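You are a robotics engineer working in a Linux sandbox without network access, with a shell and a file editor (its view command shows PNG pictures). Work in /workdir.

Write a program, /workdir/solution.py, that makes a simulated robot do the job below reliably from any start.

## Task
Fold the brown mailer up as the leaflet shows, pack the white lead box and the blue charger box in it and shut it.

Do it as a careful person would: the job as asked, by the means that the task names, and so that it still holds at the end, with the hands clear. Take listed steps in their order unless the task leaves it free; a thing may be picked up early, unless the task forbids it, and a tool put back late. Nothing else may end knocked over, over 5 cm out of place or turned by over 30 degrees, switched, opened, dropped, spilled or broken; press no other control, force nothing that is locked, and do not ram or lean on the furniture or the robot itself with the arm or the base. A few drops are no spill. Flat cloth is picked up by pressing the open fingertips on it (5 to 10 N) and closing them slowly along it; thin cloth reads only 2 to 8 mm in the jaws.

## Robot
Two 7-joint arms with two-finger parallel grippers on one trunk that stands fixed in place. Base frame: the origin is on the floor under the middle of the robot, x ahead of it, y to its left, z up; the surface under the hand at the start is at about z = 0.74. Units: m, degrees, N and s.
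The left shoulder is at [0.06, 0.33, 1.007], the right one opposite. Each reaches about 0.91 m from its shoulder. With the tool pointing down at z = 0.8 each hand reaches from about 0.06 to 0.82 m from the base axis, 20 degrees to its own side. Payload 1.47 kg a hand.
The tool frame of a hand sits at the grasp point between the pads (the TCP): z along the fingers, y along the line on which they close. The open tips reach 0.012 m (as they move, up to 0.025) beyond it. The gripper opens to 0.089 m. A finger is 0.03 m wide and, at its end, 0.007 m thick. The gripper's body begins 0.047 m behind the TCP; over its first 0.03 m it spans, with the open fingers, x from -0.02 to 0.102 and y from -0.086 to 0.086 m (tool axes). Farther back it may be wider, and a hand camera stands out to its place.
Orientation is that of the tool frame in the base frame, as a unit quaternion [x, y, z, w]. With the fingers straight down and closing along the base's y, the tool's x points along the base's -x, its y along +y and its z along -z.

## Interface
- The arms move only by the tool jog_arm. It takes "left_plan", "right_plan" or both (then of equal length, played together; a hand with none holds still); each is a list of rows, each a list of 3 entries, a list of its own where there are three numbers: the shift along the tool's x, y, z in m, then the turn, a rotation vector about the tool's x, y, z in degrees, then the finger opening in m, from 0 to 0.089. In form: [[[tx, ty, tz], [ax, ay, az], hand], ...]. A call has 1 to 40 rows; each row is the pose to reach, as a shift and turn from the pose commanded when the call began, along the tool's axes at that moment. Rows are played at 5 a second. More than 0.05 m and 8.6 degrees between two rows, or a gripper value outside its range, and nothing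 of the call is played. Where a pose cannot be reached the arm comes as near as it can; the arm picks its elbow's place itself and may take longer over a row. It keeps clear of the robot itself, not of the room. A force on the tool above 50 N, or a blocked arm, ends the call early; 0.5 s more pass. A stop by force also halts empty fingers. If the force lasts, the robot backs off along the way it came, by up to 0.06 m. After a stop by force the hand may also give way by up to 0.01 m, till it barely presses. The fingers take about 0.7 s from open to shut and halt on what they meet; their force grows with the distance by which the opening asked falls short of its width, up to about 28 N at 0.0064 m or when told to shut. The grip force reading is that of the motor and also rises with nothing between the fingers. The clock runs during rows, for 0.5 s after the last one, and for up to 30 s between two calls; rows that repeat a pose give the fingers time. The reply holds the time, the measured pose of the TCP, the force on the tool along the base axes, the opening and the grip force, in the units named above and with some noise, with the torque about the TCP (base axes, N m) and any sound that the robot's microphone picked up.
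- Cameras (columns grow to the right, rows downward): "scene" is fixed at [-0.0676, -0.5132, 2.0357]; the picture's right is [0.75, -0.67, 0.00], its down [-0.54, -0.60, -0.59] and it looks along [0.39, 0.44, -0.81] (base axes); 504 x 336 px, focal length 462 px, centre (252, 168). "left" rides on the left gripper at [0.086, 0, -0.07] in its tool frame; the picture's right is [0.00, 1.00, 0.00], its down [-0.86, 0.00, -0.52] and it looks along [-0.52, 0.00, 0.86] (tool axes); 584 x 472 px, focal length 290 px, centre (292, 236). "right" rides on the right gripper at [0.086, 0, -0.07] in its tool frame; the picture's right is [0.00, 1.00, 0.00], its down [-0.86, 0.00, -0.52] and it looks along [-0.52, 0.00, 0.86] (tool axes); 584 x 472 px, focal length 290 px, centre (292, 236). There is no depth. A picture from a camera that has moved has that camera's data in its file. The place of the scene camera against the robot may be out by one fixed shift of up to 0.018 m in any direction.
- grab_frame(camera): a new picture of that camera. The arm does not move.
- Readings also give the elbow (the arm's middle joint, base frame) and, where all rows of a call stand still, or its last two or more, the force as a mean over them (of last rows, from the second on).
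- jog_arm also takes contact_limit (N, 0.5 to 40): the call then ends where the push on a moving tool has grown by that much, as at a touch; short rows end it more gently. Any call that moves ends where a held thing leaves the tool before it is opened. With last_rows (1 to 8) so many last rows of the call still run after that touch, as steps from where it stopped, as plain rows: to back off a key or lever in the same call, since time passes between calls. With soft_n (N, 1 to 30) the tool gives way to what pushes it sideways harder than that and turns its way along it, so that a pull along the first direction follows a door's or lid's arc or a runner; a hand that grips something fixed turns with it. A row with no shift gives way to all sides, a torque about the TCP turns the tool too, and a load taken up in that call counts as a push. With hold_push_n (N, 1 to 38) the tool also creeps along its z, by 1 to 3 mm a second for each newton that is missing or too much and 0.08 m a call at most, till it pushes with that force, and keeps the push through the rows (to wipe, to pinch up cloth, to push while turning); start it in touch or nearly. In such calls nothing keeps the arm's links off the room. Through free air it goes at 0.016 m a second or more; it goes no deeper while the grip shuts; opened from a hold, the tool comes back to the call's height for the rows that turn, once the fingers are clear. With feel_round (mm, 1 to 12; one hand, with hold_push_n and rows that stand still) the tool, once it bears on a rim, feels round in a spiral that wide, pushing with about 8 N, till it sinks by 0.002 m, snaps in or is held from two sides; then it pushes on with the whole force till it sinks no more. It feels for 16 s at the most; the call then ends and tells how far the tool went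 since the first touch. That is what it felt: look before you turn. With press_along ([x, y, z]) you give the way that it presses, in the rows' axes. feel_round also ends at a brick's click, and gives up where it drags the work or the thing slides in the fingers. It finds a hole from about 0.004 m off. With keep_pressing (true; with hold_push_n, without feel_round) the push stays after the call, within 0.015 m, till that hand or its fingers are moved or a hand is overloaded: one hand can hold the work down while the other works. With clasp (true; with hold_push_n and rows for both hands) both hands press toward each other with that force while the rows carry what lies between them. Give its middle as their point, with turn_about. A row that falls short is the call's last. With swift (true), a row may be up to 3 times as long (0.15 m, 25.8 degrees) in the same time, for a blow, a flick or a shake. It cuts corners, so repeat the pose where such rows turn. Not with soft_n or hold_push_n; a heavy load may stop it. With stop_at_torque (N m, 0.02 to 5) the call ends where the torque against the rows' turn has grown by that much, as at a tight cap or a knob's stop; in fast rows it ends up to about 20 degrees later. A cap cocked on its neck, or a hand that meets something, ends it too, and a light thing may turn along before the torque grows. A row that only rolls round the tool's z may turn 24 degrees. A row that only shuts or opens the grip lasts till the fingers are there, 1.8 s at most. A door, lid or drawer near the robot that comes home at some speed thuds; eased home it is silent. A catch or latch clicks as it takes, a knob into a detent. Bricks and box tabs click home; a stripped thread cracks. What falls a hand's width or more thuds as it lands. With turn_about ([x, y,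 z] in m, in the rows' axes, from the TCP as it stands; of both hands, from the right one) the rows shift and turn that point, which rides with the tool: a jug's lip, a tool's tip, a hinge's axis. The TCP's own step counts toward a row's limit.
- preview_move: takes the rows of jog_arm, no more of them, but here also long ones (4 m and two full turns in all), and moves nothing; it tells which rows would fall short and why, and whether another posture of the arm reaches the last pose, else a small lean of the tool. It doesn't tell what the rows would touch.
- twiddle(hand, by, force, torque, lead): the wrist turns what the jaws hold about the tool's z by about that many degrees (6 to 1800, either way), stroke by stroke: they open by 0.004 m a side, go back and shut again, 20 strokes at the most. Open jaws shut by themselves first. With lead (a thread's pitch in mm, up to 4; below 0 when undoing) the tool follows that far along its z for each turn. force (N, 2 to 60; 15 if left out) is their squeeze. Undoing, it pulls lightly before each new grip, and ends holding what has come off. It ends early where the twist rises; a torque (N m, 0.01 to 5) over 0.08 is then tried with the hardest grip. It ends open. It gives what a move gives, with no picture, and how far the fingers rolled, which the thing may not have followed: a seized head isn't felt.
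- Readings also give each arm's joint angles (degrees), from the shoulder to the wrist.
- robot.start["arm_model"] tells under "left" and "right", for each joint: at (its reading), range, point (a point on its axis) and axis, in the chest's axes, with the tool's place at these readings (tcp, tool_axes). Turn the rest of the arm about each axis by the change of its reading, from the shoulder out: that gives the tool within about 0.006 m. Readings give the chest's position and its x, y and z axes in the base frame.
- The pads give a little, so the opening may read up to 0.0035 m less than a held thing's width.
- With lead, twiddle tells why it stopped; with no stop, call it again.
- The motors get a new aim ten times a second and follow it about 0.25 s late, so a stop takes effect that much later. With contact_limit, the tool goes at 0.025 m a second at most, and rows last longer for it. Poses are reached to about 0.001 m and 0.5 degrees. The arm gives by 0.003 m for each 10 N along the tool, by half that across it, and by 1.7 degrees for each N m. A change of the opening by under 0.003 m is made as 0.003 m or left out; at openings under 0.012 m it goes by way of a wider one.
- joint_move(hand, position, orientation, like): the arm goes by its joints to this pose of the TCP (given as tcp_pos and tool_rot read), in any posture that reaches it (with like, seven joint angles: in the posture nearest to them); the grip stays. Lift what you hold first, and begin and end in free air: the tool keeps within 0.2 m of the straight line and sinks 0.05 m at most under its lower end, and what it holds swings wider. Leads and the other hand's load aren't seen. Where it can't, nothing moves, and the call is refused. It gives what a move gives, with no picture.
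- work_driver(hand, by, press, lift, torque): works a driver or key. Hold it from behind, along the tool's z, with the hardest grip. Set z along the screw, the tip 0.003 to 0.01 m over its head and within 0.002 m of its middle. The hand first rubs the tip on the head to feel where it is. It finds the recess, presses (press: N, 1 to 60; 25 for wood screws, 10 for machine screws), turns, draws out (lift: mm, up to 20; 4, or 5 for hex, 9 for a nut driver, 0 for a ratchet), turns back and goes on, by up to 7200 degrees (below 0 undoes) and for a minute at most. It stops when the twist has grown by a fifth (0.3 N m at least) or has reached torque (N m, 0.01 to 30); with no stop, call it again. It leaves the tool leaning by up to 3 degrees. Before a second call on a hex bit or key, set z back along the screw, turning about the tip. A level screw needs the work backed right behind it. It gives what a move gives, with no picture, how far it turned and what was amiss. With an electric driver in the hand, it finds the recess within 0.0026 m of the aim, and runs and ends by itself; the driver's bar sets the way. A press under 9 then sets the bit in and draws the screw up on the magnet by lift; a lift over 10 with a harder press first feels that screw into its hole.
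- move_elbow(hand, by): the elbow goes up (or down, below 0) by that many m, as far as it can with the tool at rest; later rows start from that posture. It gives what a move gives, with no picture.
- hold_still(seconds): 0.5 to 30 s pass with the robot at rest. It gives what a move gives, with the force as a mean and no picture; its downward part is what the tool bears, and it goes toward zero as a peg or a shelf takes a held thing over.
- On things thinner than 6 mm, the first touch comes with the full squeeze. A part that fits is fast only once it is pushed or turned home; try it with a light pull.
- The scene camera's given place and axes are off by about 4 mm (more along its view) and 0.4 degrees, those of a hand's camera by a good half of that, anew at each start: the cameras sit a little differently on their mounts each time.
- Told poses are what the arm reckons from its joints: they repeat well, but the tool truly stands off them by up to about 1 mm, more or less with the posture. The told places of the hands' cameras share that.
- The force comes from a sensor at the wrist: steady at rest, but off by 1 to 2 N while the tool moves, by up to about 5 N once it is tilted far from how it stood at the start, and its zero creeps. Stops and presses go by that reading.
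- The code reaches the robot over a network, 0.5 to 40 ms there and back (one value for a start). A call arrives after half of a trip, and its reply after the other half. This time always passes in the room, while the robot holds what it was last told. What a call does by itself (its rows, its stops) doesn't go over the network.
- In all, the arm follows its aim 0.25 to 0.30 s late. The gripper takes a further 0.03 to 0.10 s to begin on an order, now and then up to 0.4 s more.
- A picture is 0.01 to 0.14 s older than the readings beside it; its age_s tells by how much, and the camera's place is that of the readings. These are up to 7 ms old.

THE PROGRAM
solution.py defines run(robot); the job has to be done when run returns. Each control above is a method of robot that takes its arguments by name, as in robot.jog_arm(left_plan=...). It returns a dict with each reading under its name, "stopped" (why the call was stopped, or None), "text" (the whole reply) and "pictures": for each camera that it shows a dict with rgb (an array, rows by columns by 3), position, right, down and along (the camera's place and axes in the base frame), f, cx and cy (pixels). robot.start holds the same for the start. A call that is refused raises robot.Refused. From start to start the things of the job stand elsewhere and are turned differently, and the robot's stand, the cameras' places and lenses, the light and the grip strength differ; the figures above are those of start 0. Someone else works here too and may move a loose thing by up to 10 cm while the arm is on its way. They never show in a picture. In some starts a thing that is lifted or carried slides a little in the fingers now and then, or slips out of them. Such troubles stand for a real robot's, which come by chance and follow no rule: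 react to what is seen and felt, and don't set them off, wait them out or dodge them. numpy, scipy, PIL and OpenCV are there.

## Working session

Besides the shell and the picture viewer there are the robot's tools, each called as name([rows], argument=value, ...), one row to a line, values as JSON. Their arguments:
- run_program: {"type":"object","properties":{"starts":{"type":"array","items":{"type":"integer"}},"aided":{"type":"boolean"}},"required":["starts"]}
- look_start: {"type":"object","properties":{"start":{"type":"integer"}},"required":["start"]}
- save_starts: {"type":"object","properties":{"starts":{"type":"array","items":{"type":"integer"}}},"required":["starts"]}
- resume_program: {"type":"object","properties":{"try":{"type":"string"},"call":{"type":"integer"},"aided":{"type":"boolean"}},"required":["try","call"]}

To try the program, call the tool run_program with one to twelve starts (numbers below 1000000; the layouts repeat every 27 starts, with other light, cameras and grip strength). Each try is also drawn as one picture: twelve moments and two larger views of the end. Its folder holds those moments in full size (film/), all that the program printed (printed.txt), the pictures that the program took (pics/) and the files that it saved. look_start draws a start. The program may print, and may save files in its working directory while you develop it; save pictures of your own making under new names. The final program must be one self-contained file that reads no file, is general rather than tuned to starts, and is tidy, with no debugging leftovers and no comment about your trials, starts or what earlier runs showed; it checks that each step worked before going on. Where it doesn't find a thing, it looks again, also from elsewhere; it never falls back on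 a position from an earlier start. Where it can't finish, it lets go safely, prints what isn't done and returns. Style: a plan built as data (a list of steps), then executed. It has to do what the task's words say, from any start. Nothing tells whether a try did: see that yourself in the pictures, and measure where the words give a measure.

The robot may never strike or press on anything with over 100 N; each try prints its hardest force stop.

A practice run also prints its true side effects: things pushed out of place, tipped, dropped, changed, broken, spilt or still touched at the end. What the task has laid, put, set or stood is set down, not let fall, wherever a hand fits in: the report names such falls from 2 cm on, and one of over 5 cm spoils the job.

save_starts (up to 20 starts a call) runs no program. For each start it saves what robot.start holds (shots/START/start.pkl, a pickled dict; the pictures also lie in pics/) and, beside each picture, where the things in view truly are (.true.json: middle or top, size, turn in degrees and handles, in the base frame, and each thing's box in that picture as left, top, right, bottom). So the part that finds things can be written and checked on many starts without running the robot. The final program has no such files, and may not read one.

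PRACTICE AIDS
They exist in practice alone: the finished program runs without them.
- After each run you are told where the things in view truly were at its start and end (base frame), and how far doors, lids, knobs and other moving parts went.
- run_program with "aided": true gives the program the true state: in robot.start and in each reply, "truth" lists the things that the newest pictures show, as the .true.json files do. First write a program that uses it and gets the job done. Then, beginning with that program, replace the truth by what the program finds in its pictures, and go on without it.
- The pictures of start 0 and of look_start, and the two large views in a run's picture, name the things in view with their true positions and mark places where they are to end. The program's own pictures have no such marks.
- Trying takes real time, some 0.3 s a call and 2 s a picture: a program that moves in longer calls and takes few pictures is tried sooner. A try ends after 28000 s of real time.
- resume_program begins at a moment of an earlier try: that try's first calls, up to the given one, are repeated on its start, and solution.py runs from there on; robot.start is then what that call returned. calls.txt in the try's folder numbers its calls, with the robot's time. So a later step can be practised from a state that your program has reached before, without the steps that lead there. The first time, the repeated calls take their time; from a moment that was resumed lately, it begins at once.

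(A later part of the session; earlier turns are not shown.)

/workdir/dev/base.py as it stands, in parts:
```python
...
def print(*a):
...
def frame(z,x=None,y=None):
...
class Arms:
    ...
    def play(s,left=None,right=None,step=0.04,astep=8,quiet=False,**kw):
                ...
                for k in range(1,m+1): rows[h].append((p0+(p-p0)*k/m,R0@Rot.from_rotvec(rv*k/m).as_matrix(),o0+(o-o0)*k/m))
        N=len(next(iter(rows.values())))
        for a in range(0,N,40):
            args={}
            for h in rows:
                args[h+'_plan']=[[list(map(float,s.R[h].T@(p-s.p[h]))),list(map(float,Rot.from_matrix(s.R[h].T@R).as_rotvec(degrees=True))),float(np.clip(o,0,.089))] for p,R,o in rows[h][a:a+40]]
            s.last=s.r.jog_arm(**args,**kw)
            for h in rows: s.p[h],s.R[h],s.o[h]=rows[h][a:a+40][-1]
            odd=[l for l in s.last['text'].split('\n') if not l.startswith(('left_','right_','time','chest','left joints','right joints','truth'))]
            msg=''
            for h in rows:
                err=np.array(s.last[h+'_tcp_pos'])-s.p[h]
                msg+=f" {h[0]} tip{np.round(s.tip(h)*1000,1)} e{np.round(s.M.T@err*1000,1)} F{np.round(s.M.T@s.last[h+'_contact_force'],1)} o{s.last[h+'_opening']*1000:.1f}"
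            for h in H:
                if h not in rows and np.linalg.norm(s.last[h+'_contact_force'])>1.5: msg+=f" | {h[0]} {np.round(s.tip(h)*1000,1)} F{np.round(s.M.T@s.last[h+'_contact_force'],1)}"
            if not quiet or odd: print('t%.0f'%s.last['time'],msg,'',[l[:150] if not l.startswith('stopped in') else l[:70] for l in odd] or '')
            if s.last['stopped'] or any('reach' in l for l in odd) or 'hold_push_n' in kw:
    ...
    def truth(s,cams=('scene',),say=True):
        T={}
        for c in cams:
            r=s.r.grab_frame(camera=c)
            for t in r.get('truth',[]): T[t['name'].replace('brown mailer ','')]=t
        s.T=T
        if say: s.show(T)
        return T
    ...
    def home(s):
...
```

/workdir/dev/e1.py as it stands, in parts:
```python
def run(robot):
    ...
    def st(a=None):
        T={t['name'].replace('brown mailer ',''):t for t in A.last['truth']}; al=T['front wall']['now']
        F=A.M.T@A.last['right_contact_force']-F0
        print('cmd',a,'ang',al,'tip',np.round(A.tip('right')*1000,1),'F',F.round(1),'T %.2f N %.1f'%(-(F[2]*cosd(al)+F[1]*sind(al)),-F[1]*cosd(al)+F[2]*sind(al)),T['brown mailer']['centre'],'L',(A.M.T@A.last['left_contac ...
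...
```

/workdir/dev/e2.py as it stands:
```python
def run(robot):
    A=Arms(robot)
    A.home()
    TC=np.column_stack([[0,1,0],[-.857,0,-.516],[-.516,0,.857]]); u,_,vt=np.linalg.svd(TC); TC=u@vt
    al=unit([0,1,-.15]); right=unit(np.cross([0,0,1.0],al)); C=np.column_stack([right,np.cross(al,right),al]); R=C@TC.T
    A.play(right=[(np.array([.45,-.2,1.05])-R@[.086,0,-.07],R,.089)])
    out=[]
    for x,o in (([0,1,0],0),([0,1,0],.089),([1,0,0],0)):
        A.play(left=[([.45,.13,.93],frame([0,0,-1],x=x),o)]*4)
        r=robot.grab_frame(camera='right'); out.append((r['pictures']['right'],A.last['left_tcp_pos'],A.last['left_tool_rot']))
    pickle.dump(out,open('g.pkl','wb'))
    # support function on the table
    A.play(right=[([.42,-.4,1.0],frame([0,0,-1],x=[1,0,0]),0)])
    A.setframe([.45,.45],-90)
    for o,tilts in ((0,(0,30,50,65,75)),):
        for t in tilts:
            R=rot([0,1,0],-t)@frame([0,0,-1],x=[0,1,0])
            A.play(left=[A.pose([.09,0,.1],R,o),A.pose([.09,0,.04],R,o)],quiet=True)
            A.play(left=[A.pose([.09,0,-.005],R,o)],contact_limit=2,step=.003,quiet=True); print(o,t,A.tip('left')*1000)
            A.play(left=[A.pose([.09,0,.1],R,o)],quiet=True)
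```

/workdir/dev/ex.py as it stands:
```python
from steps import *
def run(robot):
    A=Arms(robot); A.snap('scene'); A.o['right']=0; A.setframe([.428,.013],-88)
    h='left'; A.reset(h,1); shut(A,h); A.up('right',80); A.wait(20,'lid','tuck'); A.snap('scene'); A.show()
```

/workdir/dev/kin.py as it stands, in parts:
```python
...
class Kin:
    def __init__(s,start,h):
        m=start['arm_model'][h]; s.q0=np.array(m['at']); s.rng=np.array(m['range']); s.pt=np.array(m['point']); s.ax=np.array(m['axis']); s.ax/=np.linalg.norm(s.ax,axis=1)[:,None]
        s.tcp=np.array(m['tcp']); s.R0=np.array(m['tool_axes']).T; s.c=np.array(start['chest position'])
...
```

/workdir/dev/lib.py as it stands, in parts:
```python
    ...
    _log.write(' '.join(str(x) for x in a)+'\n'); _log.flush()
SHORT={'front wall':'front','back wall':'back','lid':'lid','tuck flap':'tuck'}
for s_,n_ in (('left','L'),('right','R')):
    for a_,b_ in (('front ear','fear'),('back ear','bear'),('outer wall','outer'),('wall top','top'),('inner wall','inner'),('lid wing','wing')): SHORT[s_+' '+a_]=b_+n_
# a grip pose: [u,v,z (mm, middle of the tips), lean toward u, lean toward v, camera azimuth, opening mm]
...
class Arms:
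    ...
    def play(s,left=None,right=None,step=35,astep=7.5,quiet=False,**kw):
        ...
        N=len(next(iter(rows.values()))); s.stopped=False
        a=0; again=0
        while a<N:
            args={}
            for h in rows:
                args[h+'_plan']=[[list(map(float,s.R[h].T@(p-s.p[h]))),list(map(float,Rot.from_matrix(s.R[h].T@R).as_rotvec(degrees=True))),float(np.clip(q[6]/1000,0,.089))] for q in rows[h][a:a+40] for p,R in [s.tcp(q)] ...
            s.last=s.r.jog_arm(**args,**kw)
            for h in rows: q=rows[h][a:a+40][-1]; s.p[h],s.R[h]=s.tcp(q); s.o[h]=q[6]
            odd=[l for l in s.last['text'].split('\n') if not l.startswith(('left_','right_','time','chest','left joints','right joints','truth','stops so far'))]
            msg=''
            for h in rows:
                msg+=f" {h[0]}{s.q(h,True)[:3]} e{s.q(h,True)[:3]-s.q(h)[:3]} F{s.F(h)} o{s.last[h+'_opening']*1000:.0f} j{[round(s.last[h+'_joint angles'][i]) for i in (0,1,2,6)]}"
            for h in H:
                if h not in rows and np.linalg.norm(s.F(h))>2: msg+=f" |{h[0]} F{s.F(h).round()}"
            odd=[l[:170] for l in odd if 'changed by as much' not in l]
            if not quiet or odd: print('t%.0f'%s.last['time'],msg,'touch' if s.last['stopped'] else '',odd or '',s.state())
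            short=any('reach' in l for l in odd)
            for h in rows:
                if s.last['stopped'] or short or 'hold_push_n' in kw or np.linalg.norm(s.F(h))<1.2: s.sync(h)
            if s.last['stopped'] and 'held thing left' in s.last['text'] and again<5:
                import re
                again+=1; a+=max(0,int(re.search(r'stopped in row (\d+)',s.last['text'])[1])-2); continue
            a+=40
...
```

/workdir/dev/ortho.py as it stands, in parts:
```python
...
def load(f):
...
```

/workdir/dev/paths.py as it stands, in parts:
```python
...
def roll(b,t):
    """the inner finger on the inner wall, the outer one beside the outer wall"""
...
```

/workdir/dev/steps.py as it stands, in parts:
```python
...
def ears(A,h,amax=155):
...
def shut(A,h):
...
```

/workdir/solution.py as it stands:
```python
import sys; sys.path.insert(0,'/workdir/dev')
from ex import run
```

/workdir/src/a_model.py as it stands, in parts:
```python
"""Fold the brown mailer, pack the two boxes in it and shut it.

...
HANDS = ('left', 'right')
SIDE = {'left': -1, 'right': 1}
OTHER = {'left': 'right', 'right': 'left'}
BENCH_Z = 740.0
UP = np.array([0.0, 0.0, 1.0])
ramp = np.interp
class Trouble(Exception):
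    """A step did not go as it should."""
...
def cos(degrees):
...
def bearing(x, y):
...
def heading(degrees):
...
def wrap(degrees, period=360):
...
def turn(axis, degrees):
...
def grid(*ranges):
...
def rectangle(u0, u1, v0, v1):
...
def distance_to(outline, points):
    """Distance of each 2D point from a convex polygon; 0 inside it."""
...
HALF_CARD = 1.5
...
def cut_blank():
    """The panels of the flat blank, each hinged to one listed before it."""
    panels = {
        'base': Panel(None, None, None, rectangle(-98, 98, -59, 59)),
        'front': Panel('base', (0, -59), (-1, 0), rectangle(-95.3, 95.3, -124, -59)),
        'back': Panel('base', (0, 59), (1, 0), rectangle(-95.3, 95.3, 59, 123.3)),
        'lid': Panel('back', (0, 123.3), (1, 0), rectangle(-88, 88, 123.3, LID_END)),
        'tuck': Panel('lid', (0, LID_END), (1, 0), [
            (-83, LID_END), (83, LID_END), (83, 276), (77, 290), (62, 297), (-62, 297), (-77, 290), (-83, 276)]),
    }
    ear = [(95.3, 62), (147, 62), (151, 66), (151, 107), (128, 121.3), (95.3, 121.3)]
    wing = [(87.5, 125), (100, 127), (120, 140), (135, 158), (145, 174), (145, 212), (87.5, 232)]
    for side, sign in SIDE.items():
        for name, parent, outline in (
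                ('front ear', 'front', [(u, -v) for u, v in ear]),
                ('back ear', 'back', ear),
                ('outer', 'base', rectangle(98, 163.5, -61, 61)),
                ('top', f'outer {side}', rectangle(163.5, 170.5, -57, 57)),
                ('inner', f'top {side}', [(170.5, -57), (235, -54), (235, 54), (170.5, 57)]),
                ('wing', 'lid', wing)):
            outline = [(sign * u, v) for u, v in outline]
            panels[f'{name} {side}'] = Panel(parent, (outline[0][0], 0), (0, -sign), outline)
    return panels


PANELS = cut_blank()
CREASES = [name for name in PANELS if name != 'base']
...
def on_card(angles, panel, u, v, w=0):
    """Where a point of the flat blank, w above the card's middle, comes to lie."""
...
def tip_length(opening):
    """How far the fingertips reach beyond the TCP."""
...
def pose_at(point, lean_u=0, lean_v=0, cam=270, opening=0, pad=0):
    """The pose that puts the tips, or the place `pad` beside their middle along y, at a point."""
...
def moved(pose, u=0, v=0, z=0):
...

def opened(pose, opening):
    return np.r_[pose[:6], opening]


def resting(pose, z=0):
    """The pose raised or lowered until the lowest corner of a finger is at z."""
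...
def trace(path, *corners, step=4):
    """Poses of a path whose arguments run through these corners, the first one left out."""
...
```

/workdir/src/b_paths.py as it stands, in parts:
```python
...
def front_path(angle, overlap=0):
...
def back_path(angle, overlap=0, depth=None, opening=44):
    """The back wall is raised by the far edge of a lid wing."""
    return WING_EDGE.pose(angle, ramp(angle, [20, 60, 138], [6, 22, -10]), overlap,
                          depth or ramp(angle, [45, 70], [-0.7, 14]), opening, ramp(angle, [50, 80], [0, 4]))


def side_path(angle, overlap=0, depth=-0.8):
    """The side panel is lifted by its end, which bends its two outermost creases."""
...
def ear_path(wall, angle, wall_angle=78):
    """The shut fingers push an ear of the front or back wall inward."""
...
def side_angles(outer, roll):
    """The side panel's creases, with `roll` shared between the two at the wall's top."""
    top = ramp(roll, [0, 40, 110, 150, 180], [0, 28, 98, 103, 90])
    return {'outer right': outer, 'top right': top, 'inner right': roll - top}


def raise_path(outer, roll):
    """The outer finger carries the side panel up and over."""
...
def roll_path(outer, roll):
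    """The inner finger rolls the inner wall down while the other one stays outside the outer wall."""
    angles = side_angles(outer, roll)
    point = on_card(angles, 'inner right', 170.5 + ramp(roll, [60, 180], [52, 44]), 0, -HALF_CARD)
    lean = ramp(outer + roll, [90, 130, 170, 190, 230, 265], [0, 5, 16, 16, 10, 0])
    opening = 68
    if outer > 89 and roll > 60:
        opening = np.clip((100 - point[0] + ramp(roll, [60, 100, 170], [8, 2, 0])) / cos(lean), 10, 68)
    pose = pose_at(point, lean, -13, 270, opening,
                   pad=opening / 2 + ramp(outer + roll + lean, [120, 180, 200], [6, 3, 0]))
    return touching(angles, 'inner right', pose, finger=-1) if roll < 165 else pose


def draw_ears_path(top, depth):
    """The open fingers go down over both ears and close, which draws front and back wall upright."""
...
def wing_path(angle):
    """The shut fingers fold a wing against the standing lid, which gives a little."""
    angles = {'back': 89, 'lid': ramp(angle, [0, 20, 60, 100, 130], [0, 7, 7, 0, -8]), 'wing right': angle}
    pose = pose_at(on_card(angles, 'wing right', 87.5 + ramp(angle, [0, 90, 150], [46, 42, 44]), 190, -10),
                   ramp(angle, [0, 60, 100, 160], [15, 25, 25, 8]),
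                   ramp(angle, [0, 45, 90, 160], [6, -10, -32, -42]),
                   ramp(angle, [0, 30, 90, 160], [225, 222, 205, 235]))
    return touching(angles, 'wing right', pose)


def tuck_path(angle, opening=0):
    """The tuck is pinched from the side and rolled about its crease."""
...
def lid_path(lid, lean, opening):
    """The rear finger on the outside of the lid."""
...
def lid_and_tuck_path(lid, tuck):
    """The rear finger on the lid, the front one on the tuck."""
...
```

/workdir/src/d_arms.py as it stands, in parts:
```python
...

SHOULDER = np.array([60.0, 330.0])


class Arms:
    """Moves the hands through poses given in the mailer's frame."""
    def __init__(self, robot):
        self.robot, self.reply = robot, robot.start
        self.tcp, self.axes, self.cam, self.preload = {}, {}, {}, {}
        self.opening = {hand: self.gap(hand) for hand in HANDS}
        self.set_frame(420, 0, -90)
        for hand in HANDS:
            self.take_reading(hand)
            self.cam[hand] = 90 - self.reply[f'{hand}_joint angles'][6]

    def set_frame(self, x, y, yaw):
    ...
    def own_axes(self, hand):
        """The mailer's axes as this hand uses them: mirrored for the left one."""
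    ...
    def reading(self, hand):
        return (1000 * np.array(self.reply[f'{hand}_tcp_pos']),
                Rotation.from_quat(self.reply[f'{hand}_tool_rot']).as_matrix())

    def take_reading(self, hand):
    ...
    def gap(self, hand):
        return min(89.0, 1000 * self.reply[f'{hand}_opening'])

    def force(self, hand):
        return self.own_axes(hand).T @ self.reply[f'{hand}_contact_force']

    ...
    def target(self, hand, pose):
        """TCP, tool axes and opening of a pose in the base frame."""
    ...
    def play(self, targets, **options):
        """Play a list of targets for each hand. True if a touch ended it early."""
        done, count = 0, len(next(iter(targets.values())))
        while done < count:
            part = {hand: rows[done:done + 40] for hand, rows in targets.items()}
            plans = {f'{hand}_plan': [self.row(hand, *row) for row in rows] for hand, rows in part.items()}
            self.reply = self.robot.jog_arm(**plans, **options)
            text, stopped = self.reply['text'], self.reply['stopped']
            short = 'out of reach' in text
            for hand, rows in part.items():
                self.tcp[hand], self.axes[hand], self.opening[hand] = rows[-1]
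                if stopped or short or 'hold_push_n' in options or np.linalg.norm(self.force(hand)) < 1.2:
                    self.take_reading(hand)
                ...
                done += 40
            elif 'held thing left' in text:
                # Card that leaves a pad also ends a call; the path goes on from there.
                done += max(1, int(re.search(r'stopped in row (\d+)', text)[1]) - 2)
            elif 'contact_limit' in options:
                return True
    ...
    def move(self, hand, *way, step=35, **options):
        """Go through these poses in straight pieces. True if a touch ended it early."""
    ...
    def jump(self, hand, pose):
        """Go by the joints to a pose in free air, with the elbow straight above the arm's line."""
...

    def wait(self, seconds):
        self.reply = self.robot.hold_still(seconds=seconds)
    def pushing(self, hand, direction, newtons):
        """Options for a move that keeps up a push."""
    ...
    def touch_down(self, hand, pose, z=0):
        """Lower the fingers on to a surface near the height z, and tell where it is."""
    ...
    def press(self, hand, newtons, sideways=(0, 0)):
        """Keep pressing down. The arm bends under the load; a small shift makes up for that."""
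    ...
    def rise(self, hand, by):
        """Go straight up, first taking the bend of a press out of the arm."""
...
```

```bash
cd /workdir; python3 - <<'E'
import re
p='src/a_model.py'; s=open(p).read()
s=s.replace('''def opened(pose, opening):''','''def carried(pose, u, v, angle):
    """The pose turned about the frame's z, then shifted."""
    rotation = turn(UP, angle)
    return np.r_[rotation @ pose[:3] + [u, v, 0], rotation[:2, :2] @ pose[3:5], pose[5] + angle, pose[6]]


def opened(pose, opening):''')
open(p,'w').write(s)
p='src/d_arms.py'; s=open(p).read()
s=s.replace('''SHOULDER = np.array([60.0, 330.0])
''','''SHOULDER = np.array([60.0, 330.0])
STATION = pose_at((290, 0, 170), cam=0)
''')
s=s.replace('''        self.tcp, self.axes, self.cam, self.preload = {}, {}, {}, {}
''','''        self.tcp, self.axes, self.cam, self.preload = {}, {}, {}, {}
        self.loaded = False
''')
s=s.replace('''            elif 'held thing left' in text:
''','''            elif 'held thing left' in text:
                if self.loaded:
                    raise Trouble('the box slipped out of the fingers')
''')
s=s.replace('''    def wait(self, seconds):''','''    def to_station(self, hand, cam=None, via=110):
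        """Go out to the side, where the camera has room to swing round to a new bearing."""
        now = self.pose(hand)
        station = np.r_[STATION[:5], min(now[5], 240), now[6]]
        self.move(hand, moved(now, z=max(0, via - now[2])), station)
        if cam is not None:
            self.jump(hand, np.r_[STATION[:5], min(cam, 240), 0])

    def travel(self, hand, pose, via=110):
        """Go to the place above a pose, no lower than `via`."""
        cams = self.pose(hand)[5], pose[5]
        elbow_astray = abs(self.reply[f'{hand}_joint angles'][2]) > 35
        if elbow_astray or (min(cams) < 170 and max(cams) > 20 and np.ptp(cams) > 25):
            self.to_station(hand, pose[5], via)
        now = self.pose(hand)
        self.move(hand, moved(now, z=max(0, via - now[2])), moved(pose, z=max(0, via - pose[2])))

    def grip(self, hand, opening):
        self.move(hand, *[opened(self.pose(hand), opening)] * 3)

    def wait(self, seconds):''')
open(p,'w').write(s)
E
cat > src/c_vision.py <<'E'
# ------------------------------------------------------------------ vision

class Eyes:
    def __init__(self):
        self.place, self.angles, self.boxes = None, dict.fromkeys(CREASES, 0.0), {}
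E
cat > src/e_job.py <<'E'
# ------------------------------------------------------------------ the job

SET_TIME = 5
SURVEYS = pose_at((330, 40, 300), cam=0), pose_at((230, 40, 300), cam=180)
LOOKS = pose_at((200, 0, 240), 12, 0, 0), pose_at((170, -90, 250), 8, -6, -35)
LOOK_INSIDE = pose_at((0, -25, 170), cam=270)

# A hold presses on a surface at the height z, or pinches where it has no force.
Hold = namedtuple('Hold', 'pose newtons z sideways', defaults=(0, 0, (0, 0)))
BASE_BEHIND_FRONT = Hold(pose_at((0, 35, 0), 25, 10, 150), 30, sideways=(0, -3))
BASE_BEFORE_BACK = Hold(pose_at((40, -5, 0), 20, 0, 180), 25)
SIDE_PANEL = Hold(pose_at((205, 0, 0), 10, 0, 0, 70), 20)
BASE = Hold(pose_at((40, 0, 0), 18, 0, 0), 25)
EARS = Hold(pose_at((98, 1, 22), 0, -7, 270, 26))
WALL = Hold(pose_at((94, -25, 45), 0, -18, 270, 34))
RIM = Hold(pose_at((104, 10, 66), 28, 0, 0), 20, z=60)

# A box's grip is given about its own middle, with its length along u; the slot is its v in the mailer.
Box = namedtuple('Box', 'name hand size grip width slot drop')
BLUE_BOX = Box('blue charger box', 'right', (80, 48, 22), pose_at((0, -8, 9), 0, -18, 270, 89), 80, 31, 0)
WHITE_BOX = Box('white lead box', 'left', (115, 44, 19), pose_at((0, 0, 9), 0, 0, 0, 70), 44, -19, 14.5)


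class Job:
    def __init__(self, robot):
        self.robot, self.arms, self.eyes = robot, Arms(robot), Eyes()
        self.holds, self.site = {}, None

    # ---- looking

    def snap(self, hand):
        return self.robot.grab_frame(camera=hand)['pictures'][hand]

    def survey(self):
        """Look over the whole bench with both hands."""
        arms, pictures = self.arms, []
        arms.set_frame(420, 0, -90)
        for hand in sorted(HANDS, key=lambda hand: SIDE[hand] * arms.tcp[hand][1]):
            for pose in SURVEYS:
                arms.jump(hand, pose)
                pictures.append(self.snap(hand))
            arms.jump(hand, SURVEYS[0])
            arms.grip(hand, 0)
        self.see_all(pictures)
        if self.site is None:
            x = self.eyes.place[0]
            self.site = np.array([np.clip(400, self.outline(self.eyes.place)[:, 0].min() + 70, x - 20), 0, -90])

    def look(self, hand, creases=()):
        """Measure where the mailer is, and how far these creases are bent."""
        arms, pictures = self.arms, []
        for pose in LOOKS:
            arms.travel(hand, pose)
            pictures.append(self.snap(hand))
        self.see_card(pictures, creases)
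        arms.set_frame(*self.eyes.place)
        arms.move(hand, LOOKS[0])

    def outline(self, place):
        """Points along the panels of the flat blank when it lies at this place."""
        points = np.vstack([np.linspace(panel.outline, np.roll(panel.outline, 1, 0), 8).reshape(-1, 2)
                            for panel in PANELS.values()])
        return points @ turn(UP, place[2])[:2, :2].T + place[:2]

    # ---- holding

    def let_go(self, hand):
        hold = self.holds.pop(hand, None)
        if hold:
            if not hold.newtons:
                self.arms.grip(hand, hold.pose[6])
            self.arms.rise(hand, max(30, 110 - self.arms.pose(hand)[2]))
        self.arms.to_station(hand)
        self.arms.grip(hand, 0)

    def take(self, hand, hold):
        arms = self.arms
        arms.travel(hand, hold.pose, 130 if hold.z else 110)
        self.holds[hand] = hold
        if hold.newtons:
            arms.touch_down(hand, hold.pose, hold.z)
            arms.press(hand, hold.newtons, hold.sideways)
        else:
            if arms.move(hand, hold.pose, step=5, contact_limit=6):
                raise Trouble('the fingers landed on the card instead of beside it')
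            arms.grip(hand, 0)

    def hold(self, hand, hold):
        """Hold the mailer with this hand, then find its place with the other."""
        if self.holds.get(hand) is not hold:
            for each in list(self.holds) + [OTHER[hand]]:
                self.let_go(each)
            self.look(hand)
            self.take(hand, hold)
        before = self.eyes.place
        self.look(OTHER[hand])
        if np.linalg.norm((self.eyes.place - before) * [1, 1, 2]) > 15:
            raise Trouble('the mailer has been moved')

    # ---- the boxes

    def box_pose(self, box, place):
        """The grip for a box lying at this place, with the camera turned the way the wrist allows."""
        hand, arms = box.hand, self.arms
        u, v, _ = arms.own_axes(hand).T @ (np.r_[place[:2], BENCH_Z] - arms.origin)
        angle = SIDE[hand] * (place[2] - bearing(*arms.frame[:2, 0]))
        middle = np.clip(box.grip[5], 30, 165) - box.grip[5]
        return carried(box.grip, u, v, middle + wrap(angle - middle, 180))

    def pick(self, box):
        arms, hand = self.arms, box.hand
        for _ in range(4):
            aimed = self.eyes.boxes[box.name]
            pose = self.box_pose(box, aimed)
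            arms.travel(hand, pose, 90)
            self.see_box(box, self.snap(hand))
            if np.linalg.norm((self.eyes.boxes[box.name] - aimed)[:2]) < 20:
                break
        pose = self.box_pose(box, self.eyes.boxes[box.name])
        arms.move(hand, moved(pose, z=30))
        if arms.move(hand, pose, step=4, contact_limit=4):
            raise Trouble(f'the fingers landed on the {box.name}')
        arms.grip(hand, box.width - 3.5)
        arms.loaded = True
        arms.move(hand, moved(arms.pose(hand), z=15), step=8)
        if arms.reply[f'{hand}_finger_force'] < 4:
            raise Trouble(f'the {box.name} is not in the fingers')

    def put_down(self, box, pose, opening):
        arms, hand = self.arms, box.hand
        arms.move(hand, opened(moved(pose, z=-1), box.width - 3.5), step=2, contact_limit=3)
        if arms.pose(hand)[2] > pose[2] + 12:
            raise Trouble(f'the {box.name} caught on something')
        arms.loaded = False
        arms.grip(hand, opening)
        arms.move(hand, moved(arms.pose(hand), z=30), step=10)
        arms.rise(hand, 70)

    def in_the_way(self, box, place):
        """Whether a box at this place would be met by the sliding blank or by the folding hands."""
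        length, width, _ = box.size
        swept = np.vstack([self.outline(at) for at in np.linspace(self.eyes.place, self.site, 12)]
                          + [grid(range(-70, 140, 10), range(-290, 291, 10)) + self.site[:2]])
        local = (swept - place[:2]) @ turn(UP, place[2])[:2, :2]
        return distance_to(rectangle(-length / 2, length / 2, -width / 2, width / 2), local).min() < 20

    def move_aside(self, box):
        arms, hand = self.arms, box.hand
        if not self.in_the_way(box, self.eyes.boxes[box.name]):
            return
        spots = [np.array([self.site[0] + 50, -SIDE[hand] * y, 0]) for y in range(345, 560, 15)]
        spot = next((spot for spot in spots if not self.in_the_way(box, spot)), spots[-1])
        arms.set_frame(*self.site)
        self.pick(box)
        pose = opened(self.box_pose(box, spot), box.width - 3.5)
        arms.move(hand, moved(pose, z=15), step=25)
        self.put_down(box, pose, box.grip[6])
        self.eyes.boxes[box.name] = spot
        self.see_box(box, self.snap(hand))
        self.let_go(hand)
        if self.in_the_way(box, self.eyes.boxes[box.name]):
            raise Trouble(f'the {box.name} is still in the way')

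    def pack(self, box):
        """Lower a box into the middle of the free floor, and ease it into its slot."""
        arms, hand = self.arms, box.hand
        for each in HANDS:
            self.let_go(each)
        self.look(hand)
        self.pick(box)
        slot = opened(moved(box.grip, v=box.slot, z=2 * HALF_CARD + box.drop), box.width - 3.5)
        entry = moved(slot, v=-7 * (box.slot > 0))
        now = arms.pose(hand)
        beside = np.r_[240, entry[1] - 10, now[2], entry[3:]]
        above = moved(entry, z=box.grip[2] + 82 - entry[2])
        arms.move(hand, np.r_[now[:3], beside[3:5], min(beside[5], 250), beside[6]], beside,
                  np.r_[190, beside[1], above[2:]], moved(above, v=-10), above, step=25)
        if arms.move(hand, moved(entry, z=8), step=5, contact_limit=5) and arms.pose(hand)[2] > entry[2] + 20:
            raise Trouble(f'the {box.name} caught on a wall')
        arms.move(hand, np.r_[slot[:2], arms.pose(hand)[2:]], step=2, contact_limit=3)
        self.put_down(box, np.r_[arms.pose(hand)[:2], slot[2:]], box.width + 5)
        arms.grip(hand, 0)
        arms.travel(hand, LOOK_INSIDE)
        self.see_box(box, self.snap(hand), 2 * HALF_CARD)

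    # ---- sliding the blank

    def square_up(self):
        """Slide the blank under two fingertips until it lies square before the robot."""
        arms, tip = self.arms, pose_at((105, 0, -2.5), cam=0)
        for _ in range(8):
            place = self.eyes.place
            way = np.r_[self.site[:2] - place[:2], wrap(self.site[2] - place[2])]
            if np.linalg.norm(way[:2]) < 12 and abs(way[2]) < 3:
                return
            way *= min(1.1, 40 / max(abs(way[2]), 1))
            start = np.r_[place[:2], -90 - way[2] / 2]
            arms.set_frame(*start)
            for hand in HANDS:
                arms.travel(hand, tip, 60)
                arms.move(hand, moved(tip, z=12))
            arms.play({hand: [arms.target(hand, moved(tip, z=z)) for z in (9, 6, 4, 2, 0)] for hand in HANDS})
            rows = {hand: [] for hand in HANDS}
            for phase in np.linspace(0, 180, int(max(np.linalg.norm(way[:2]) / 8, abs(way[2]) / 3)) + 3)[1:]:
                arms.set_frame(*start + way * (1 - cos(phase)) / 2)
                for hand in HANDS:
                    rows[hand].append(arms.target(hand, tip))
            arms.play(rows)
            arms.play({hand: [arms.target(hand, moved(tip, z=z)) for z in (10, 50)] for hand in HANDS})
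            self.eyes.place = place + 0.8 * way
            arms.set_frame(*self.site)
            arms.to_station('left')
            self.look('right')
        raise Trouble('the blank does not slide into place')

    # ---- folding

    def rub_up(self, hand, path, edge, newtons, rubbed, goal, step, via=110):
        """Press a pad against the edge of a flat flap and raise it by friction, then by its underside."""
        arms, inward, start = self.arms, -heading(edge.outward), path(0, -8)
        arms.travel(hand, start, via)
        floor = max(arms.touch_down(hand, start), -2)
        pressed = resting(path(0, 2.5), floor - 1.2)
        arms.move(hand, resting(start, floor - 0.5))
        arms.move(hand, pressed, step=2)
        arms.move(hand, *[pressed] * 8, **arms.pushing(hand, inward, newtons))
        off = (arms.pose(hand) - path(0))[:3]
        arms.move(hand, *[moved(pose, *off) for pose in trace(path, 0, rubbed, step=step)],
                  **arms.pushing(hand, inward, newtons))
        off = (arms.pose(hand) - path(rubbed))[:3]
        arms.move(hand, *trace(lambda angle: moved(path(angle), *off * ramp(angle - rubbed, [0, 30], [1, 0])),
                               rubbed, goal))

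    def fold_front(self, hand):
        arms = self.arms
        self.rub_up(hand, front_path, FRONT_EDGE, 8, 39, 134, 3, via=60)
        arms.wait(SET_TIME)
        clear = opened(moved(front_path(78), v=-10), 50)
        arms.move(hand, *trace(front_path, 134, 78, step=15), clear, moved(clear, z=40))

    def lift_back(self, hand):
        arms = self.arms
        self.rub_up(hand, back_path, WING_EDGE, 8, 39, 86, 1)
        arms.wait(SET_TIME)
        arms.move(hand, *trace(lambda angle: back_path(angle, 0, 14, 66), 86, 26, step=6))
        arms.move(hand, moved(arms.pose(hand), u=70, v=15, z=20))

    def fold_back(self, hand):
        arms, path = self.arms, lambda angle, overlap=0: back_path(angle, overlap, 14, 66)
        _, v, z = on_card(self.eyes.angles, f'wing {hand}', SIDE[hand] * 110, 224)
        start = max(15, bearing(v - 59, z) - 10)
        arms.travel(hand, moved(path(start, -8), u=70), 130)
        arms.move(hand, moved(path(start, -8), u=70), path(start, -8), *trace(path, start, 142))
        arms.wait(SET_TIME)
        arms.move(hand, *trace(lambda angle: back_path(angle, opening=66), 142, 66, step=6))
        arms.move(hand, moved(arms.pose(hand), u=90, z=30))

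    def fold_ear(self, hand, wall):
        arms, path = self.arms, lambda angle: ear_path(wall, angle)
        entry = moved(path(-15), u=40 * (wall == 'back'))
        arms.travel(hand, entry, 150)
        arms.move(hand, entry, path(-15), *trace(path, -15, 155, step=10))
        arms.wait(SET_TIME)
        arms.move(hand, *trace(path, 155, 70, step=12), moved(path(70), u=15))

    def raise_side(self, hand):
        arms = self.arms
        if on_card(self.eyes.angles, f'inner {hand}', SIDE[hand] * 235, 0)[2] < 16:
            self.rub_up(hand, side_path, SIDE_EDGE, 7, 27, 55, 2)
            arms.wait(3)
            arms.move(hand, *trace(side_path, 55, 20, step=5), side_path(20, -8))
        else:
            arms.travel(hand, side_path(20, -8))
        arms.move(hand, side_path(20, -8, 16), *trace(lambda angle: side_path(angle, 0, 16), 15, 65, step=5),
                  *trace(raise_path, (0, 60), (45, 40), (92, 40), (92, 55), step=5))
        arms.wait(SET_TIME)
        clear = moved(raise_path(55, 30), u=20)
        arms.move(hand, *trace(raise_path, (92, 55), (55, 30), step=6), moved(clear, z=5), moved(clear, z=50))

    def draw_ears(self, hand):
        """Draw the front and back wall upright, so that the other hand can pinch its pair of ears."""
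        arms, above = self.arms, draw_ears_path(78, 0)
        arms.travel(hand, above, 175)
        arms.move(hand, above)
        arms.move(hand, moved(above, z=-16), step=2, contact_limit=3)
        top = arms.pose(hand)[2]
        arms.move(hand, *trace(lambda depth: draw_ears_path(top, depth), 0, 20, step=1))
        self.look(OTHER[hand], ('front', 'back'))
        self.take(OTHER[hand], EARS)
        arms.press(OTHER[hand], 10)
        arms.move(hand, opened(moved(arms.pose(hand), z=10), 60), opened(moved(above, z=40), 60))

    def roll_side(self, hand):
        """Roll the inner wall over the ears and press its tabs home."""
        arms, first = self.arms, OTHER[hand] not in self.holds
        if first:
            self.draw_ears(hand)
            self.look(hand)
        entry = moved(roll_path(50, 25), u=15)
        arms.travel(hand, moved(entry, u=10, z=60))
        arms.move(hand, entry, *trace(roll_path, (50, 25), (91, 45), (91, 75), step=6))
        if first:
            # The walls must spring back a little to let the inner wall pass between them.
            arms.grip(OTHER[hand], 14)
        arms.move(hand, *trace(roll_path, (90, 75), (90, 180), step=3))
        arms.wait(3)
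        arms.grip(hand, 24)
        arms.rise(hand, 65)
        above = pose_at((93, 0, 78), 0, -13)
        arms.move(hand, moved(above, z=8), above)
        arms.move(hand, moved(above, z=-12), step=2, contact_limit=3)
        arms.press(hand, 28)
        arms.rise(hand, 40)

    def fold_wing(self, hand):
        arms = self.arms
        arms.travel(hand, pose_at((200, 0, 140), cam=225))
        arms.move(hand, moved(wing_path(-18), u=60), wing_path(-18), *trace(wing_path, -18, 163, step=8))
        arms.wait(SET_TIME)
        arms.move(hand, *trace(wing_path, 163, 70, step=12), moved(wing_path(70), u=40), pose_at((200, 0, 190), cam=225))

    def fold_tuck(self, hand):
        arms, start = self.arms, max(0, self.eyes.angles['tuck'])
        outside = pose_at((260, 20, 200), cam=0, opening=44)
        arms.to_station(hand, 0)
        arms.move(hand, outside, moved(tuck_path(start, 44), u=60, z=20), tuck_path(start, 44))
        arms.grip(hand, 0)
        arms.move(hand, *trace(tuck_path, start, 95))
        arms.wait(SET_TIME)
        arms.move(hand, *trace(tuck_path, 95, 55, step=6))
        arms.grip(hand, 30)
        arms.move(hand, moved(tuck_path(55, 30), u=60, z=10), outside)

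    def shut_lid(self, hand):
        """Bring the lid over with the tuck curled in, let the tuck go inside the front wall, and press."""
        arms, start, corner = self.arms, lid_path(-6, 32, 89), lid_and_tuck_path(68, 102)
        arms.to_station(hand, start[5])
        arms.move(hand, moved(start, u=200, v=10, z=20), moved(start, v=10, z=20), start)
        arms.move(hand, *trace(lid_path, (-6, 32, 89), (0, 32, 89), (52, 12, 89), step=3),
                  *trace(lid_and_tuck_path, (52, 32), (52, 113), (60, 109), (68, 102), step=3),
                  *trace(lid_path, (68, corner[4], corner[6]), (68, -10, 70)),
                  *trace(lid_path, (68, -10, 70), (89, -10, 70), step=2))
        arms.move(hand, *[arms.pose(hand)] * 12, **arms.pushing(hand, -UP, 15))
        arms.wait(3)
        arms.rise(hand, 70)

    def recover(self):
        """Free both hands and find everything again."""
        arms = self.arms
        for hand in HANDS:
            arms.take_reading(hand)
            arms.loaded = False
            if hand not in self.holds:
                arms.grip(hand, min(89, arms.opening[hand] + 20))
            self.let_go(hand)


# ------------------------------------------------------------------ the plan

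# In a folding step `hand` works while the other one takes `hold`; `goal` is the range each crease must end in.
Step = namedtuple('Step', 'name action arguments hold goal', defaults=((), None, {}))
SQUARE = 80, 100


def locked(side):
    return {f'outer {side}': SQUARE, f'top {side}': (60, 120), f'inner {side}': (60, 120)}


PLAN = [
    Step('find the mailer and the boxes', Job.survey),
    Step('make room on the right', Job.move_aside, (BLUE_BOX,)),
    Step('make room on the left', Job.move_aside, (WHITE_BOX,)),
    Step('lay the blank square', Job.square_up),
    Step('raise the front wall', Job.fold_front, ('right',), BASE_BEHIND_FRONT, {'front': (55, 100)}),
    Step('lift the back wall', Job.lift_back, ('right',), BASE_BEFORE_BACK, {'back': (18, 100)}),
    Step('raise the back wall', Job.fold_back, ('right',), SIDE_PANEL, {'back': (52, 100)}),
    *[Step(f'turn in the {side} {wall} ear', Job.fold_ear, (side, wall), BASE, {f'{wall} ear {side}': (70, 110)})
      for side in ('right', 'left') for wall in ('back', 'front')],
    Step('raise the left side', Job.raise_side, ('left',), BASE, {'outer left': (35, 100)}),
    Step('roll the left inner wall in', Job.roll_side, ('left',), None, locked('left')),
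    Step('raise the right side', Job.raise_side, ('right',), WALL, {'outer right': (35, 100)}),
    Step('roll the right inner wall in', Job.roll_side, ('right',), WALL, locked('right')),
    Step('pack the blue charger box', Job.pack, (BLUE_BOX,)),
    Step('pack the white lead box', Job.pack, (WHITE_BOX,)),
    Step('turn in the right wing', Job.fold_wing, ('right',), WALL, {'wing right': (85, 115)}),
    Step('turn in the left wing', Job.fold_wing, ('left',), WALL, {'wing left': (85, 115)}),
    Step('crease the tuck', Job.fold_tuck, ('left',), WALL, {'tuck': (40, 100)}),
    Step('shut the lid', Job.shut_lid, ('left',), RIM, {'lid': (85, 100), 'tuck': (70, 110)}),
]
TRIES = 3


def attempt(job, step):
    """Do a step once; raises Trouble unless the cameras then show its goal."""
    if step.hold:
        job.hold(OTHER[step.arguments[0]], step.hold)
    elif step.goal:
        job.let_go(OTHER[step.arguments[0]])
        job.look(step.arguments[0])
    step.action(job, *step.arguments)
    if step.goal:
        job.look(step.arguments[0], step.goal)
    for crease, (least, most) in step.goal.items():
        if not least <= job.eyes.angles[crease] <= most:
            raise Trouble(f'the {crease} crease stands at {job.eyes.angles[crease]:.0f} degrees')


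def execute(job, plan):
    for index, step in enumerate(plan):
        for _ in range(TRIES):
            try:
                attempt(job, step)
                break
            except (Trouble, job.robot.Refused) as trouble:
                print(f'Could not {step.name}: {trouble}')
                job.recover()
        else:
            print('Not done:', '; '.join(left.name for left in plan[index:]))
            return
    for hand in HANDS:
        job.let_go(hand)
    print('The mailer is packed and shut.')


def run(robot):
    execute(Job(robot), PLAN)
E
cat > build.py <<'E'
import glob,sys
out='\n\n\n'.join(open(f).read().strip('\n') for f in sorted(glob.glob('/workdir/src/*.py')))+'\n'
open('/workdir/dev/sol.py','w').write(out)
if 'final' in sys.argv: open('/workdir/solution.py','w').write(out)
else: open('/workdir/solution.py','w').write("import sys; sys.path.insert(0,'/workdir/dev')\nfrom dv import run\n")
E
cat > dev/dv.py <<'E'
"""dev wrapper: logging proxy, truth-based looks, state saving for resume"""
import sol, pickle, json, os, time, traceback, builtins, numpy as np, cv2
from sol import *
import cfg
np.set_printoptions(precision=1,suppress=True,linewidth=200)
_log=open('log.txt','a')
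def log(*a): _log.write(' '.join(str(x) for x in a)+'\n'); _log.flush()
def say(*a): log('##',*a); builtins.print(*a) if cfg.PRINT else 0
sol.print=lambda *a:(log('## !!',*a),builtins.print(*a))
NAME={'front wall':'front','back wall':'back','lid':'lid','tuck flap':'tuck'}
for s_ in HANDS:
    for a_,b_ in (('front ear','front ear'),('back ear','back ear'),('outer wall','outer'),('wall top','top'),('inner wall','inner'),('lid wing','wing')): NAME[f'{s_} {a_}']=f'{b_} {s_}'
def short(k): w=k.split(); return k if len(w)==1 else (w[0][0]+'ear' if len(w)==3 else w[0])+w[-1][0].upper()
class Proxy:
    def __init__(s,robot):
        s.r=robot; s.start=robot.start; s.Refused=robot.Refused; s.n=0; s.T={}; s.ang=dict.fromkeys(CREASES,0.); s.said=dict(s.ang); s.job=None; s.note(robot.start); s.pl=None
    def note(s,r):
        for t in r.get('truth',[]) or []:
            n=t['name'].replace('brown mailer ',''); s.T[n]=t
            if 'now' in t: s.ang[NAME[n]]=t['now']
    def place(s,n='brown mailer'): t=s.T[n]; return np.array([t['centre'][0]*1000,t['centre'][1]*1000,t['yaw']])
    def __getattr__(s,name):
        f=getattr(s.r,name)
        def g(**kw):
            s.n+=1
            try: r=f(**kw)
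            except Exception as e: log(s.n,name,'REFUSED',e); raise
            s.note(r); A=s.job.arms; m=''
            if name=='grab_frame': return r
            for h in HANDS:
                F=A.own_axes(h).T@r[h+'_contact_force']
                if h+'_plan' in kw or kw.get('hand')==h:
                    R=Rotation.from_quat(r[h+'_tool_rot']).as_matrix(); o=r[h+'_opening']*1000
                    p=A.own_axes(h).T@(np.array(r[h+'_tcp_pos'])*1000+R[:,2]*tip_length(min(o,89))-A.origin)
                    m+=f" {h[0]}{p} F{F.round()} o{o:.0f} j{[round(r[h+'_joint angles'][i]) for i in (0,2,6)]}"
                elif np.linalg.norm(F)>2: m+=f" |{h[0]}F{F.round()}"
            odd=[l[:140] for l in r['text'].split('\n') if not l.startswith(('left_','right_','time','chest','left joints','right joints','truth','stops so far')) and 'changed by as much' not in l and l.strip()]
            ch={k:v for k,v in s.ang.items() if abs(v-s.said[k])>2}; s.said.update(ch)
            m+=''.join(f' {short(k)}={v:.0f}' for k,v in ch.items())
            if 'brown mailer' in s.T:
                p=np.r_[s.place(),s.T['brown mailer'].get('tilt',0)]
                if s.pl is None or abs(p-s.pl).max()>1.5: m+=f' AT{p.round()}'; s.pl=p
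            log(s.n,'t%.0f'%r['time'],name[:4] if name!='jog_arm' else '',m,'STOP' if r['stopped'] else '',odd or '')
            return r
        return g
class DevJob(Job):
    shot=0
    def snap(s,hand):
        return Job.snap(s,hand)
    def dump(s,kind,pics,extra=None):
        P=s.robot; s.shot+=1
        if not cfg.DUMP: return
        d=dict(kind=kind,pics=[{**{k:v for k,v in p.items() if k!='rgb'},'png':cv2.imencode('.png',p['rgb'])[1]} for p in pics],T=P.T,ang=dict(P.ang),extra=extra,step=s.stepname,n=P.n,
               reply={k:v for k,v in s.arms.reply.items() if k not in('pictures','truth','text','arm_model')},holds={h:1 for h in s.holds})
        pickle.dump(d,open('look%03d.pkl'%s.shot,'wb'))
    def see_all(s,pics):
        P=s.robot; s.dump('all',pics); s.eyes.place=P.place()
        for b in (BLUE_BOX,WHITE_BOX): s.eyes.boxes[b.name]=P.place(b.name)
    def see_card(s,pics,creases):
        P=s.robot; s.dump('card',pics,list(creases)); s.eyes.place=P.place(); s.eyes.angles=dict(P.ang)
    def see_box(s,box,pic,z=0):
        P=s.robot; s.dump('box',[pic],(box.name,z)); s.eyes.boxes[box.name]=P.place(box.name); log('   box',P.T[box.name])
def run(robot):
    P=Proxy(robot); job=DevJob(P); P.job=job; plan=PLAN
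    if cfg.RESUME:
        st=pickle.load(open(cfg.RESUME,'rb')); job.arms.__dict__.update(st['arms']); job.eyes.__dict__.update(st['eyes']); job.site=st['site']
        job.holds={h:getattr(sol,n) for h,n in st['holds'].items()}; P.n=st['n']; P.T={**st['T'],**P.T}; P.ang=st['ang']; P.said=dict(P.ang); plan=PLAN[st['i']:]
    if cfg.UNTIL: plan=plan[:cfg.UNTIL-(len(PLAN)-len(plan))]
    real=sol.attempt; sol.TRIES=cfg.TRIES
    def attempt(job,step):
        i=[x.name for x in PLAN].index(step.name); job.stepname=step.name
        st=dict(i=i,n=P.n,T=P.T,ang=P.ang,site=job.site,eyes=job.eyes.__dict__,arms={k:v for k,v in job.arms.__dict__.items() if k not in('robot','reply')},
                holds={h:[n for n in dir(sol) if getattr(sol,n) is v][0] for h,v in job.holds.items()})
        if not os.path.exists('st%02d.pkl'%i): pickle.dump(st,open('st%02d.pkl'%i,'wb'))
        before=dict(P.ang); n=P.n; log('== step',i,step.name,'from call',n)
        try: real(job,step)
        finally: say(i,step.name,'@%d t%.0f'%(n,job.arms.reply['time']),P.place().round() if 'brown mailer' in P.T else '',' '.join(f'{short(k)}={v:.0f}' for k,v in P.ang.items() if abs(v-before[k])>2.5))
    sol.attempt=attempt
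    try:
        if hasattr(cfg,'go'): cfg.go(job,P,log)
        else: sol.execute(job,plan)
    except Exception: log(traceback.format_exc()); raise
E
cat > dev/cfg.py <<'E'
RESUME=None; UNTIL=None; TRIES=1; DUMP=True; PRINT=False
E
cat > dev/S <<'E'
#!/bin/bash
# step summaries of the last N runs
for d in $(ls -d /workdir/runs/*/ | sort -V | tail -${1:-1}); do echo $d; grep '^##\|Error\|REFUSED' $d/log.txt | cut -c4-${2:-170}; done
E
chmod +x dev/S; python3 build.py; cd dev; python3 -c "import dv"; rm -f log.txt
```

```text
(no output)
```

run_program(starts=[0], aided=true)

```text
start 0: the program ran to its end; ended at 48 s after 26 calls; force stops 0; side effects: none; picture: runs/059_start0/film.png
truly, at the start (base frame, m): brown mailer middle [0.494, 0.072, 0.741], turned -79.0 degrees; white lead box middle [0.563, 0.469, 0.749], turned 119.0 degrees; brown mailer inside top [0.498, 0.073, 0.743], turned -79.0 degrees; blue charger box middle [0.595, -0.254, 0.751], turned 138.0 degrees; brown mailer left inner wall middle [0.455, 0.27, 0.741], turned to 0.0 degrees (shut 90.0, open 0.0); brown mailer left wall top middle [0.461, 0.236, 0.741], turned to 0.0 degrees (shut 90.0, open 0.0); brown mailer left outer wall middle [0.468, 0.2, 0.741], turned to -0.0 degrees (shut 90.0, open 0.0); brown mailer left back ear middle [0.559, 0.208, 0.741], turned to 0.0 degrees (shut 90.0, open 0.0); brown mailer left front ear middle [0.382, 0.173, 0.741], turned to -0.0 degrees (shut 90.0, open 0.0); brown mailer left lid wing middle [0.651, 0.216, 0.741], turned to 0.0 degrees (shut 90.0, open 0.0); brown mailer back wall middle [0.584, 0.09, 0.741], turned to -0.0 degrees (shut 90.0, open 0.0); brown mailer front wall middle [0.404, 0.054, 0.741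], turned to 0.0 degrees (shut 90.0, open 0.0); brown mailer lid middle [0.672, 0.107, 0.741], turned to -0.0 degrees (shut 90.0, open 0.0); brown mailer tuck flap middle [0.756, 0.124, 0.741], turned to -0.0 degrees (shut 90.0, open 0.0); brown mailer right back ear middle [0.606, -0.03, 0.741], turned to 0.0 degrees (shut 90.0, open 0.0); brown mailer right outer wall middle [0.519, -0.057, 0.741], turned to -0.0 degrees (shut 90.0, open 0.0)
truly, at the end (base frame, m): brown mailer middle [0.494, 0.072, 0.741], turned -79.0 degrees; white lead box middle [0.563, 0.469, 0.749], turned 119.0 degrees; brown mailer inside top [0.498, 0.073, 0.743], turned -79.0 degrees; blue charger box middle [0.646, -0.216, 0.751], turned 143.0 degrees; brown mailer left inner wall middle [0.455, 0.27, 0.741], turned to 0.0 degrees (shut 90.0, open 0.0); brown mailer left wall top middle [0.461, 0.236, 0.741], turned to 0.0 degrees (shut 90.0, open 0.0); brown mailer left outer wall middle [0.468, 0.2, 0.741], turned to -0.0 degrees (shut 90.0, open 0.0); brown mailer left front ear middle [0.382, 0.173, 0.741], turned to -0.0 degrees (shut 90.0, open 0.0); brown mailer left back ear middle [0.559, 0.208, 0.741], turned to 0.0 degrees (shut 90.0, open 0.0); brown mailer right inner wall middle [0.533, -0.126, 0.741], turned to 0.0 degrees (shut 90.0, open 0.0); brown mailer right wall top middle [0.526, -0.092, 0.741], turned to 0.0 degrees (shut 90.0, open 0.0); brown mailer right front ear middle [0.429, -0.064, 0.741], turned to -0.0 degrees (shut 90.0, open 0.0); brown mailer front wall middle [0.404, 0.054, 0.741], turned to 0.0 degrees (shut 90.0, open 0.0); brown mailer left lid wing middle [0.651, 0.216, 0.741], turned to 0.0 degrees (shut 90.0, open 0.0); brown mailer right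 outer wall middle [0.519, -0.057, 0.741], turned to -0.0 degrees (shut 90.0, open 0.0); brown mailer back wall middle [0.584, 0.09, 0.741], turned to -0.0 degrees (shut 90.0, open 0.0)
truly, parts that move: brown mailer left inner wall turns from 90 (shut) to 0 (open) degrees: 0 at the start, 0 to 0 on the way, 0 at the end; brown mailer left wall top turns from 90 (shut) to 0 (open) degrees: 0 at the start, 0 to 0 on the way, 0 at the end; brown mailer left outer wall turns from 90 (shut) to 0 (open) degrees: -0 at the start, -0 to -0 on the way, -0 at the end; brown mailer left back ear turns from 90 (shut) to 0 (open) degrees: 0 at the start, 0 to 0 on the way, 0 at the end; brown mailer left front ear turns from 90 (shut) to 0 (open) degrees: -0 at the start, -0 to -0 on the way, -0 at the end; brown mailer left lid wing turns from 90 (shut) to 0 (open) degrees: 0 at the start, 0 to 0 on the way, 0 at the end; brown mailer back wall turns from 90 (shut) to 0 (open) degrees: -0 at the start, -0 to -0 on the way, -0 at the end; brown mailer front wall turns from 90 (shut) to 0 (open) degrees: 0 at the start, 0 to 0 on the way, 0 at the end
Could not make room on the right: the blue charger box is not in the fingers
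Not done: make room on the right; make room on the left; lay the blank square; raise the front wall; lift the back wall; raise the back wall; turn in the right back ear; turn in the right front ear; turn in the left back ear; turn in the left front ear; raise the left side; roll the left inner wall in; raise the right side; roll the right inner wall in; pack the blue charger box; pack the white lead box; turn in the right wing; turn in the left wing; crease the tuck; shut the lid
```

```bash
cd /workdir; dev/S; dev/L | tail -25 | cut -c1-200
```

```text
/workdir/runs/059_start0/
0 find the mailer and the boxes @0 t26 [494.  72. -79.] 
1 make room on the right @12 t38 [494.  72. -79.] 
!! Could not make room on the right: the blue charger box is not in the fingers
!! Not done: make room on the right; make room on the left; lay the blank square; raise the front wall; lift the back wall; raise the back wall; turn in the right back
5 t10 join  r[329.8  39.6 300.3] F[-0.  0.  0.] o89 j[-5, 4, 89]  
6 t11   r[329.9  39.5 300.4] F[ 0. -0.  0.] o0 j[-5, 4, 89]  
7 t16 join  l[330.4  40.  300.3] F[-0. -0.  0.] o89 j[-2, 2, 90]  
9 t20 join  l[229.7  39.8 300.3] F[-0.  0.  0.] o89 j[18, -4, -75]  
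11 t25 join  l[329.9  39.4 300.2] F[-0. -0. -0.] o89 j[-6, 6, 89]  
12 t26   l[330.   39.5 299.7] F[-0.  0.  0.] o0 j[-6, 6, 89]  
## 0 find the mailer and the boxes @0 t26 [494.  72. -79.] 
== step 1 make room on the right from call 12
13 t28   r[290.   -0.4 169.3] F[ 0. -0.  0.] o0 j[-2, 8, 94]  
14 t31 join  r[290.2  -0.1 170.2] F[0. 0. 0.] o0 j[7, -1, -41]  
15 t33   r[247.4 180.5  90.4] F[0. 0. 0.] o89 j[12, 2, -30]  
   box {'name': 'blue charger box', 'centre': [0.595, -0.254, 0.751], 'size': [0.08, 0.048, 0.022], 'yaw': 138.0, 'tilt': 0, 'foot_top_z': [0.74, 0.762]}
17 t34   r[247.5 179.2  39.5] F[-0.  0.  0.] o89 j[12, 2, -28]  
18 t36   r[248.  179.5   8.1] F[-0.  1.  0.] o89 j[11, 2, -28]  
19 t37   r[248.5 179.9   8.6] F[-0.  0.  0.] o77 j[11, 2, -28]  
20 t38   r[248.8 179.6  23. ] F[-0.  0. -0.] o77 j[11, 2, -28]  
## 1 make room on the right @12 t38 [494.  72. -79.] 
## !! Could not make room on the right: the blue charger box is not in the fingers
21 t40   l[330.   38.8 300. ] F[-0.  0.  0.] o20 j[-6, 6, 89]  
22 t42   l[289.7  -0.1 169.9] F[ 0. -0. -0.] o20 j[-1, 7, 94]  
23 t43   l[290.1   0.2 170.4] F[ 0. -0. -0.] o0 j[-1, 7, 94]  
24 t44   r[248.3 179.9  23.1] F[-0.  0.  0.] o89 j[11, 2, -28]  
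25 t47   r[290.4  -1.1 169.2] F[0. 0. 0.] o89 j[5, 1, -42]  
26 t48   r[290.5  -0.7 169.6] F[-0. -0.  0.] o0 j[5, 1, -42]  
## !! Not done: make room on the right; make room on the left; lay the blank square; raise the front wall; lift the back wall; raise the back wall; turn in the right back ear; turn in the right front 
```

```bash
cd /workdir; python3 - <<'E'
p='dev/dv.py'; s=open(p).read()
s=s.replace("""            log(s.n,'t%.0f'""","""            for b in ('blue charger box','white lead box'):
                if b in s.T:
                    p=np.r_[s.place(b),s.T[b]['centre'][2]*1000-740,s.T[b].get('tilt',0)]
                    if b not in s.bp or abs(p-s.bp[b]).max()>1.5: m+=f' {b[:4]}{p.round()}'; s.bp[b]=p
            log(s.n,'t%.0f'""").replace("s.pl=None","s.pl=None; s.bp={}")
open(p,'w').write(s)
E
sed -i 's/TRIES=1/TRIES=2/' dev/cfg.py
```

```text
(no output)
```

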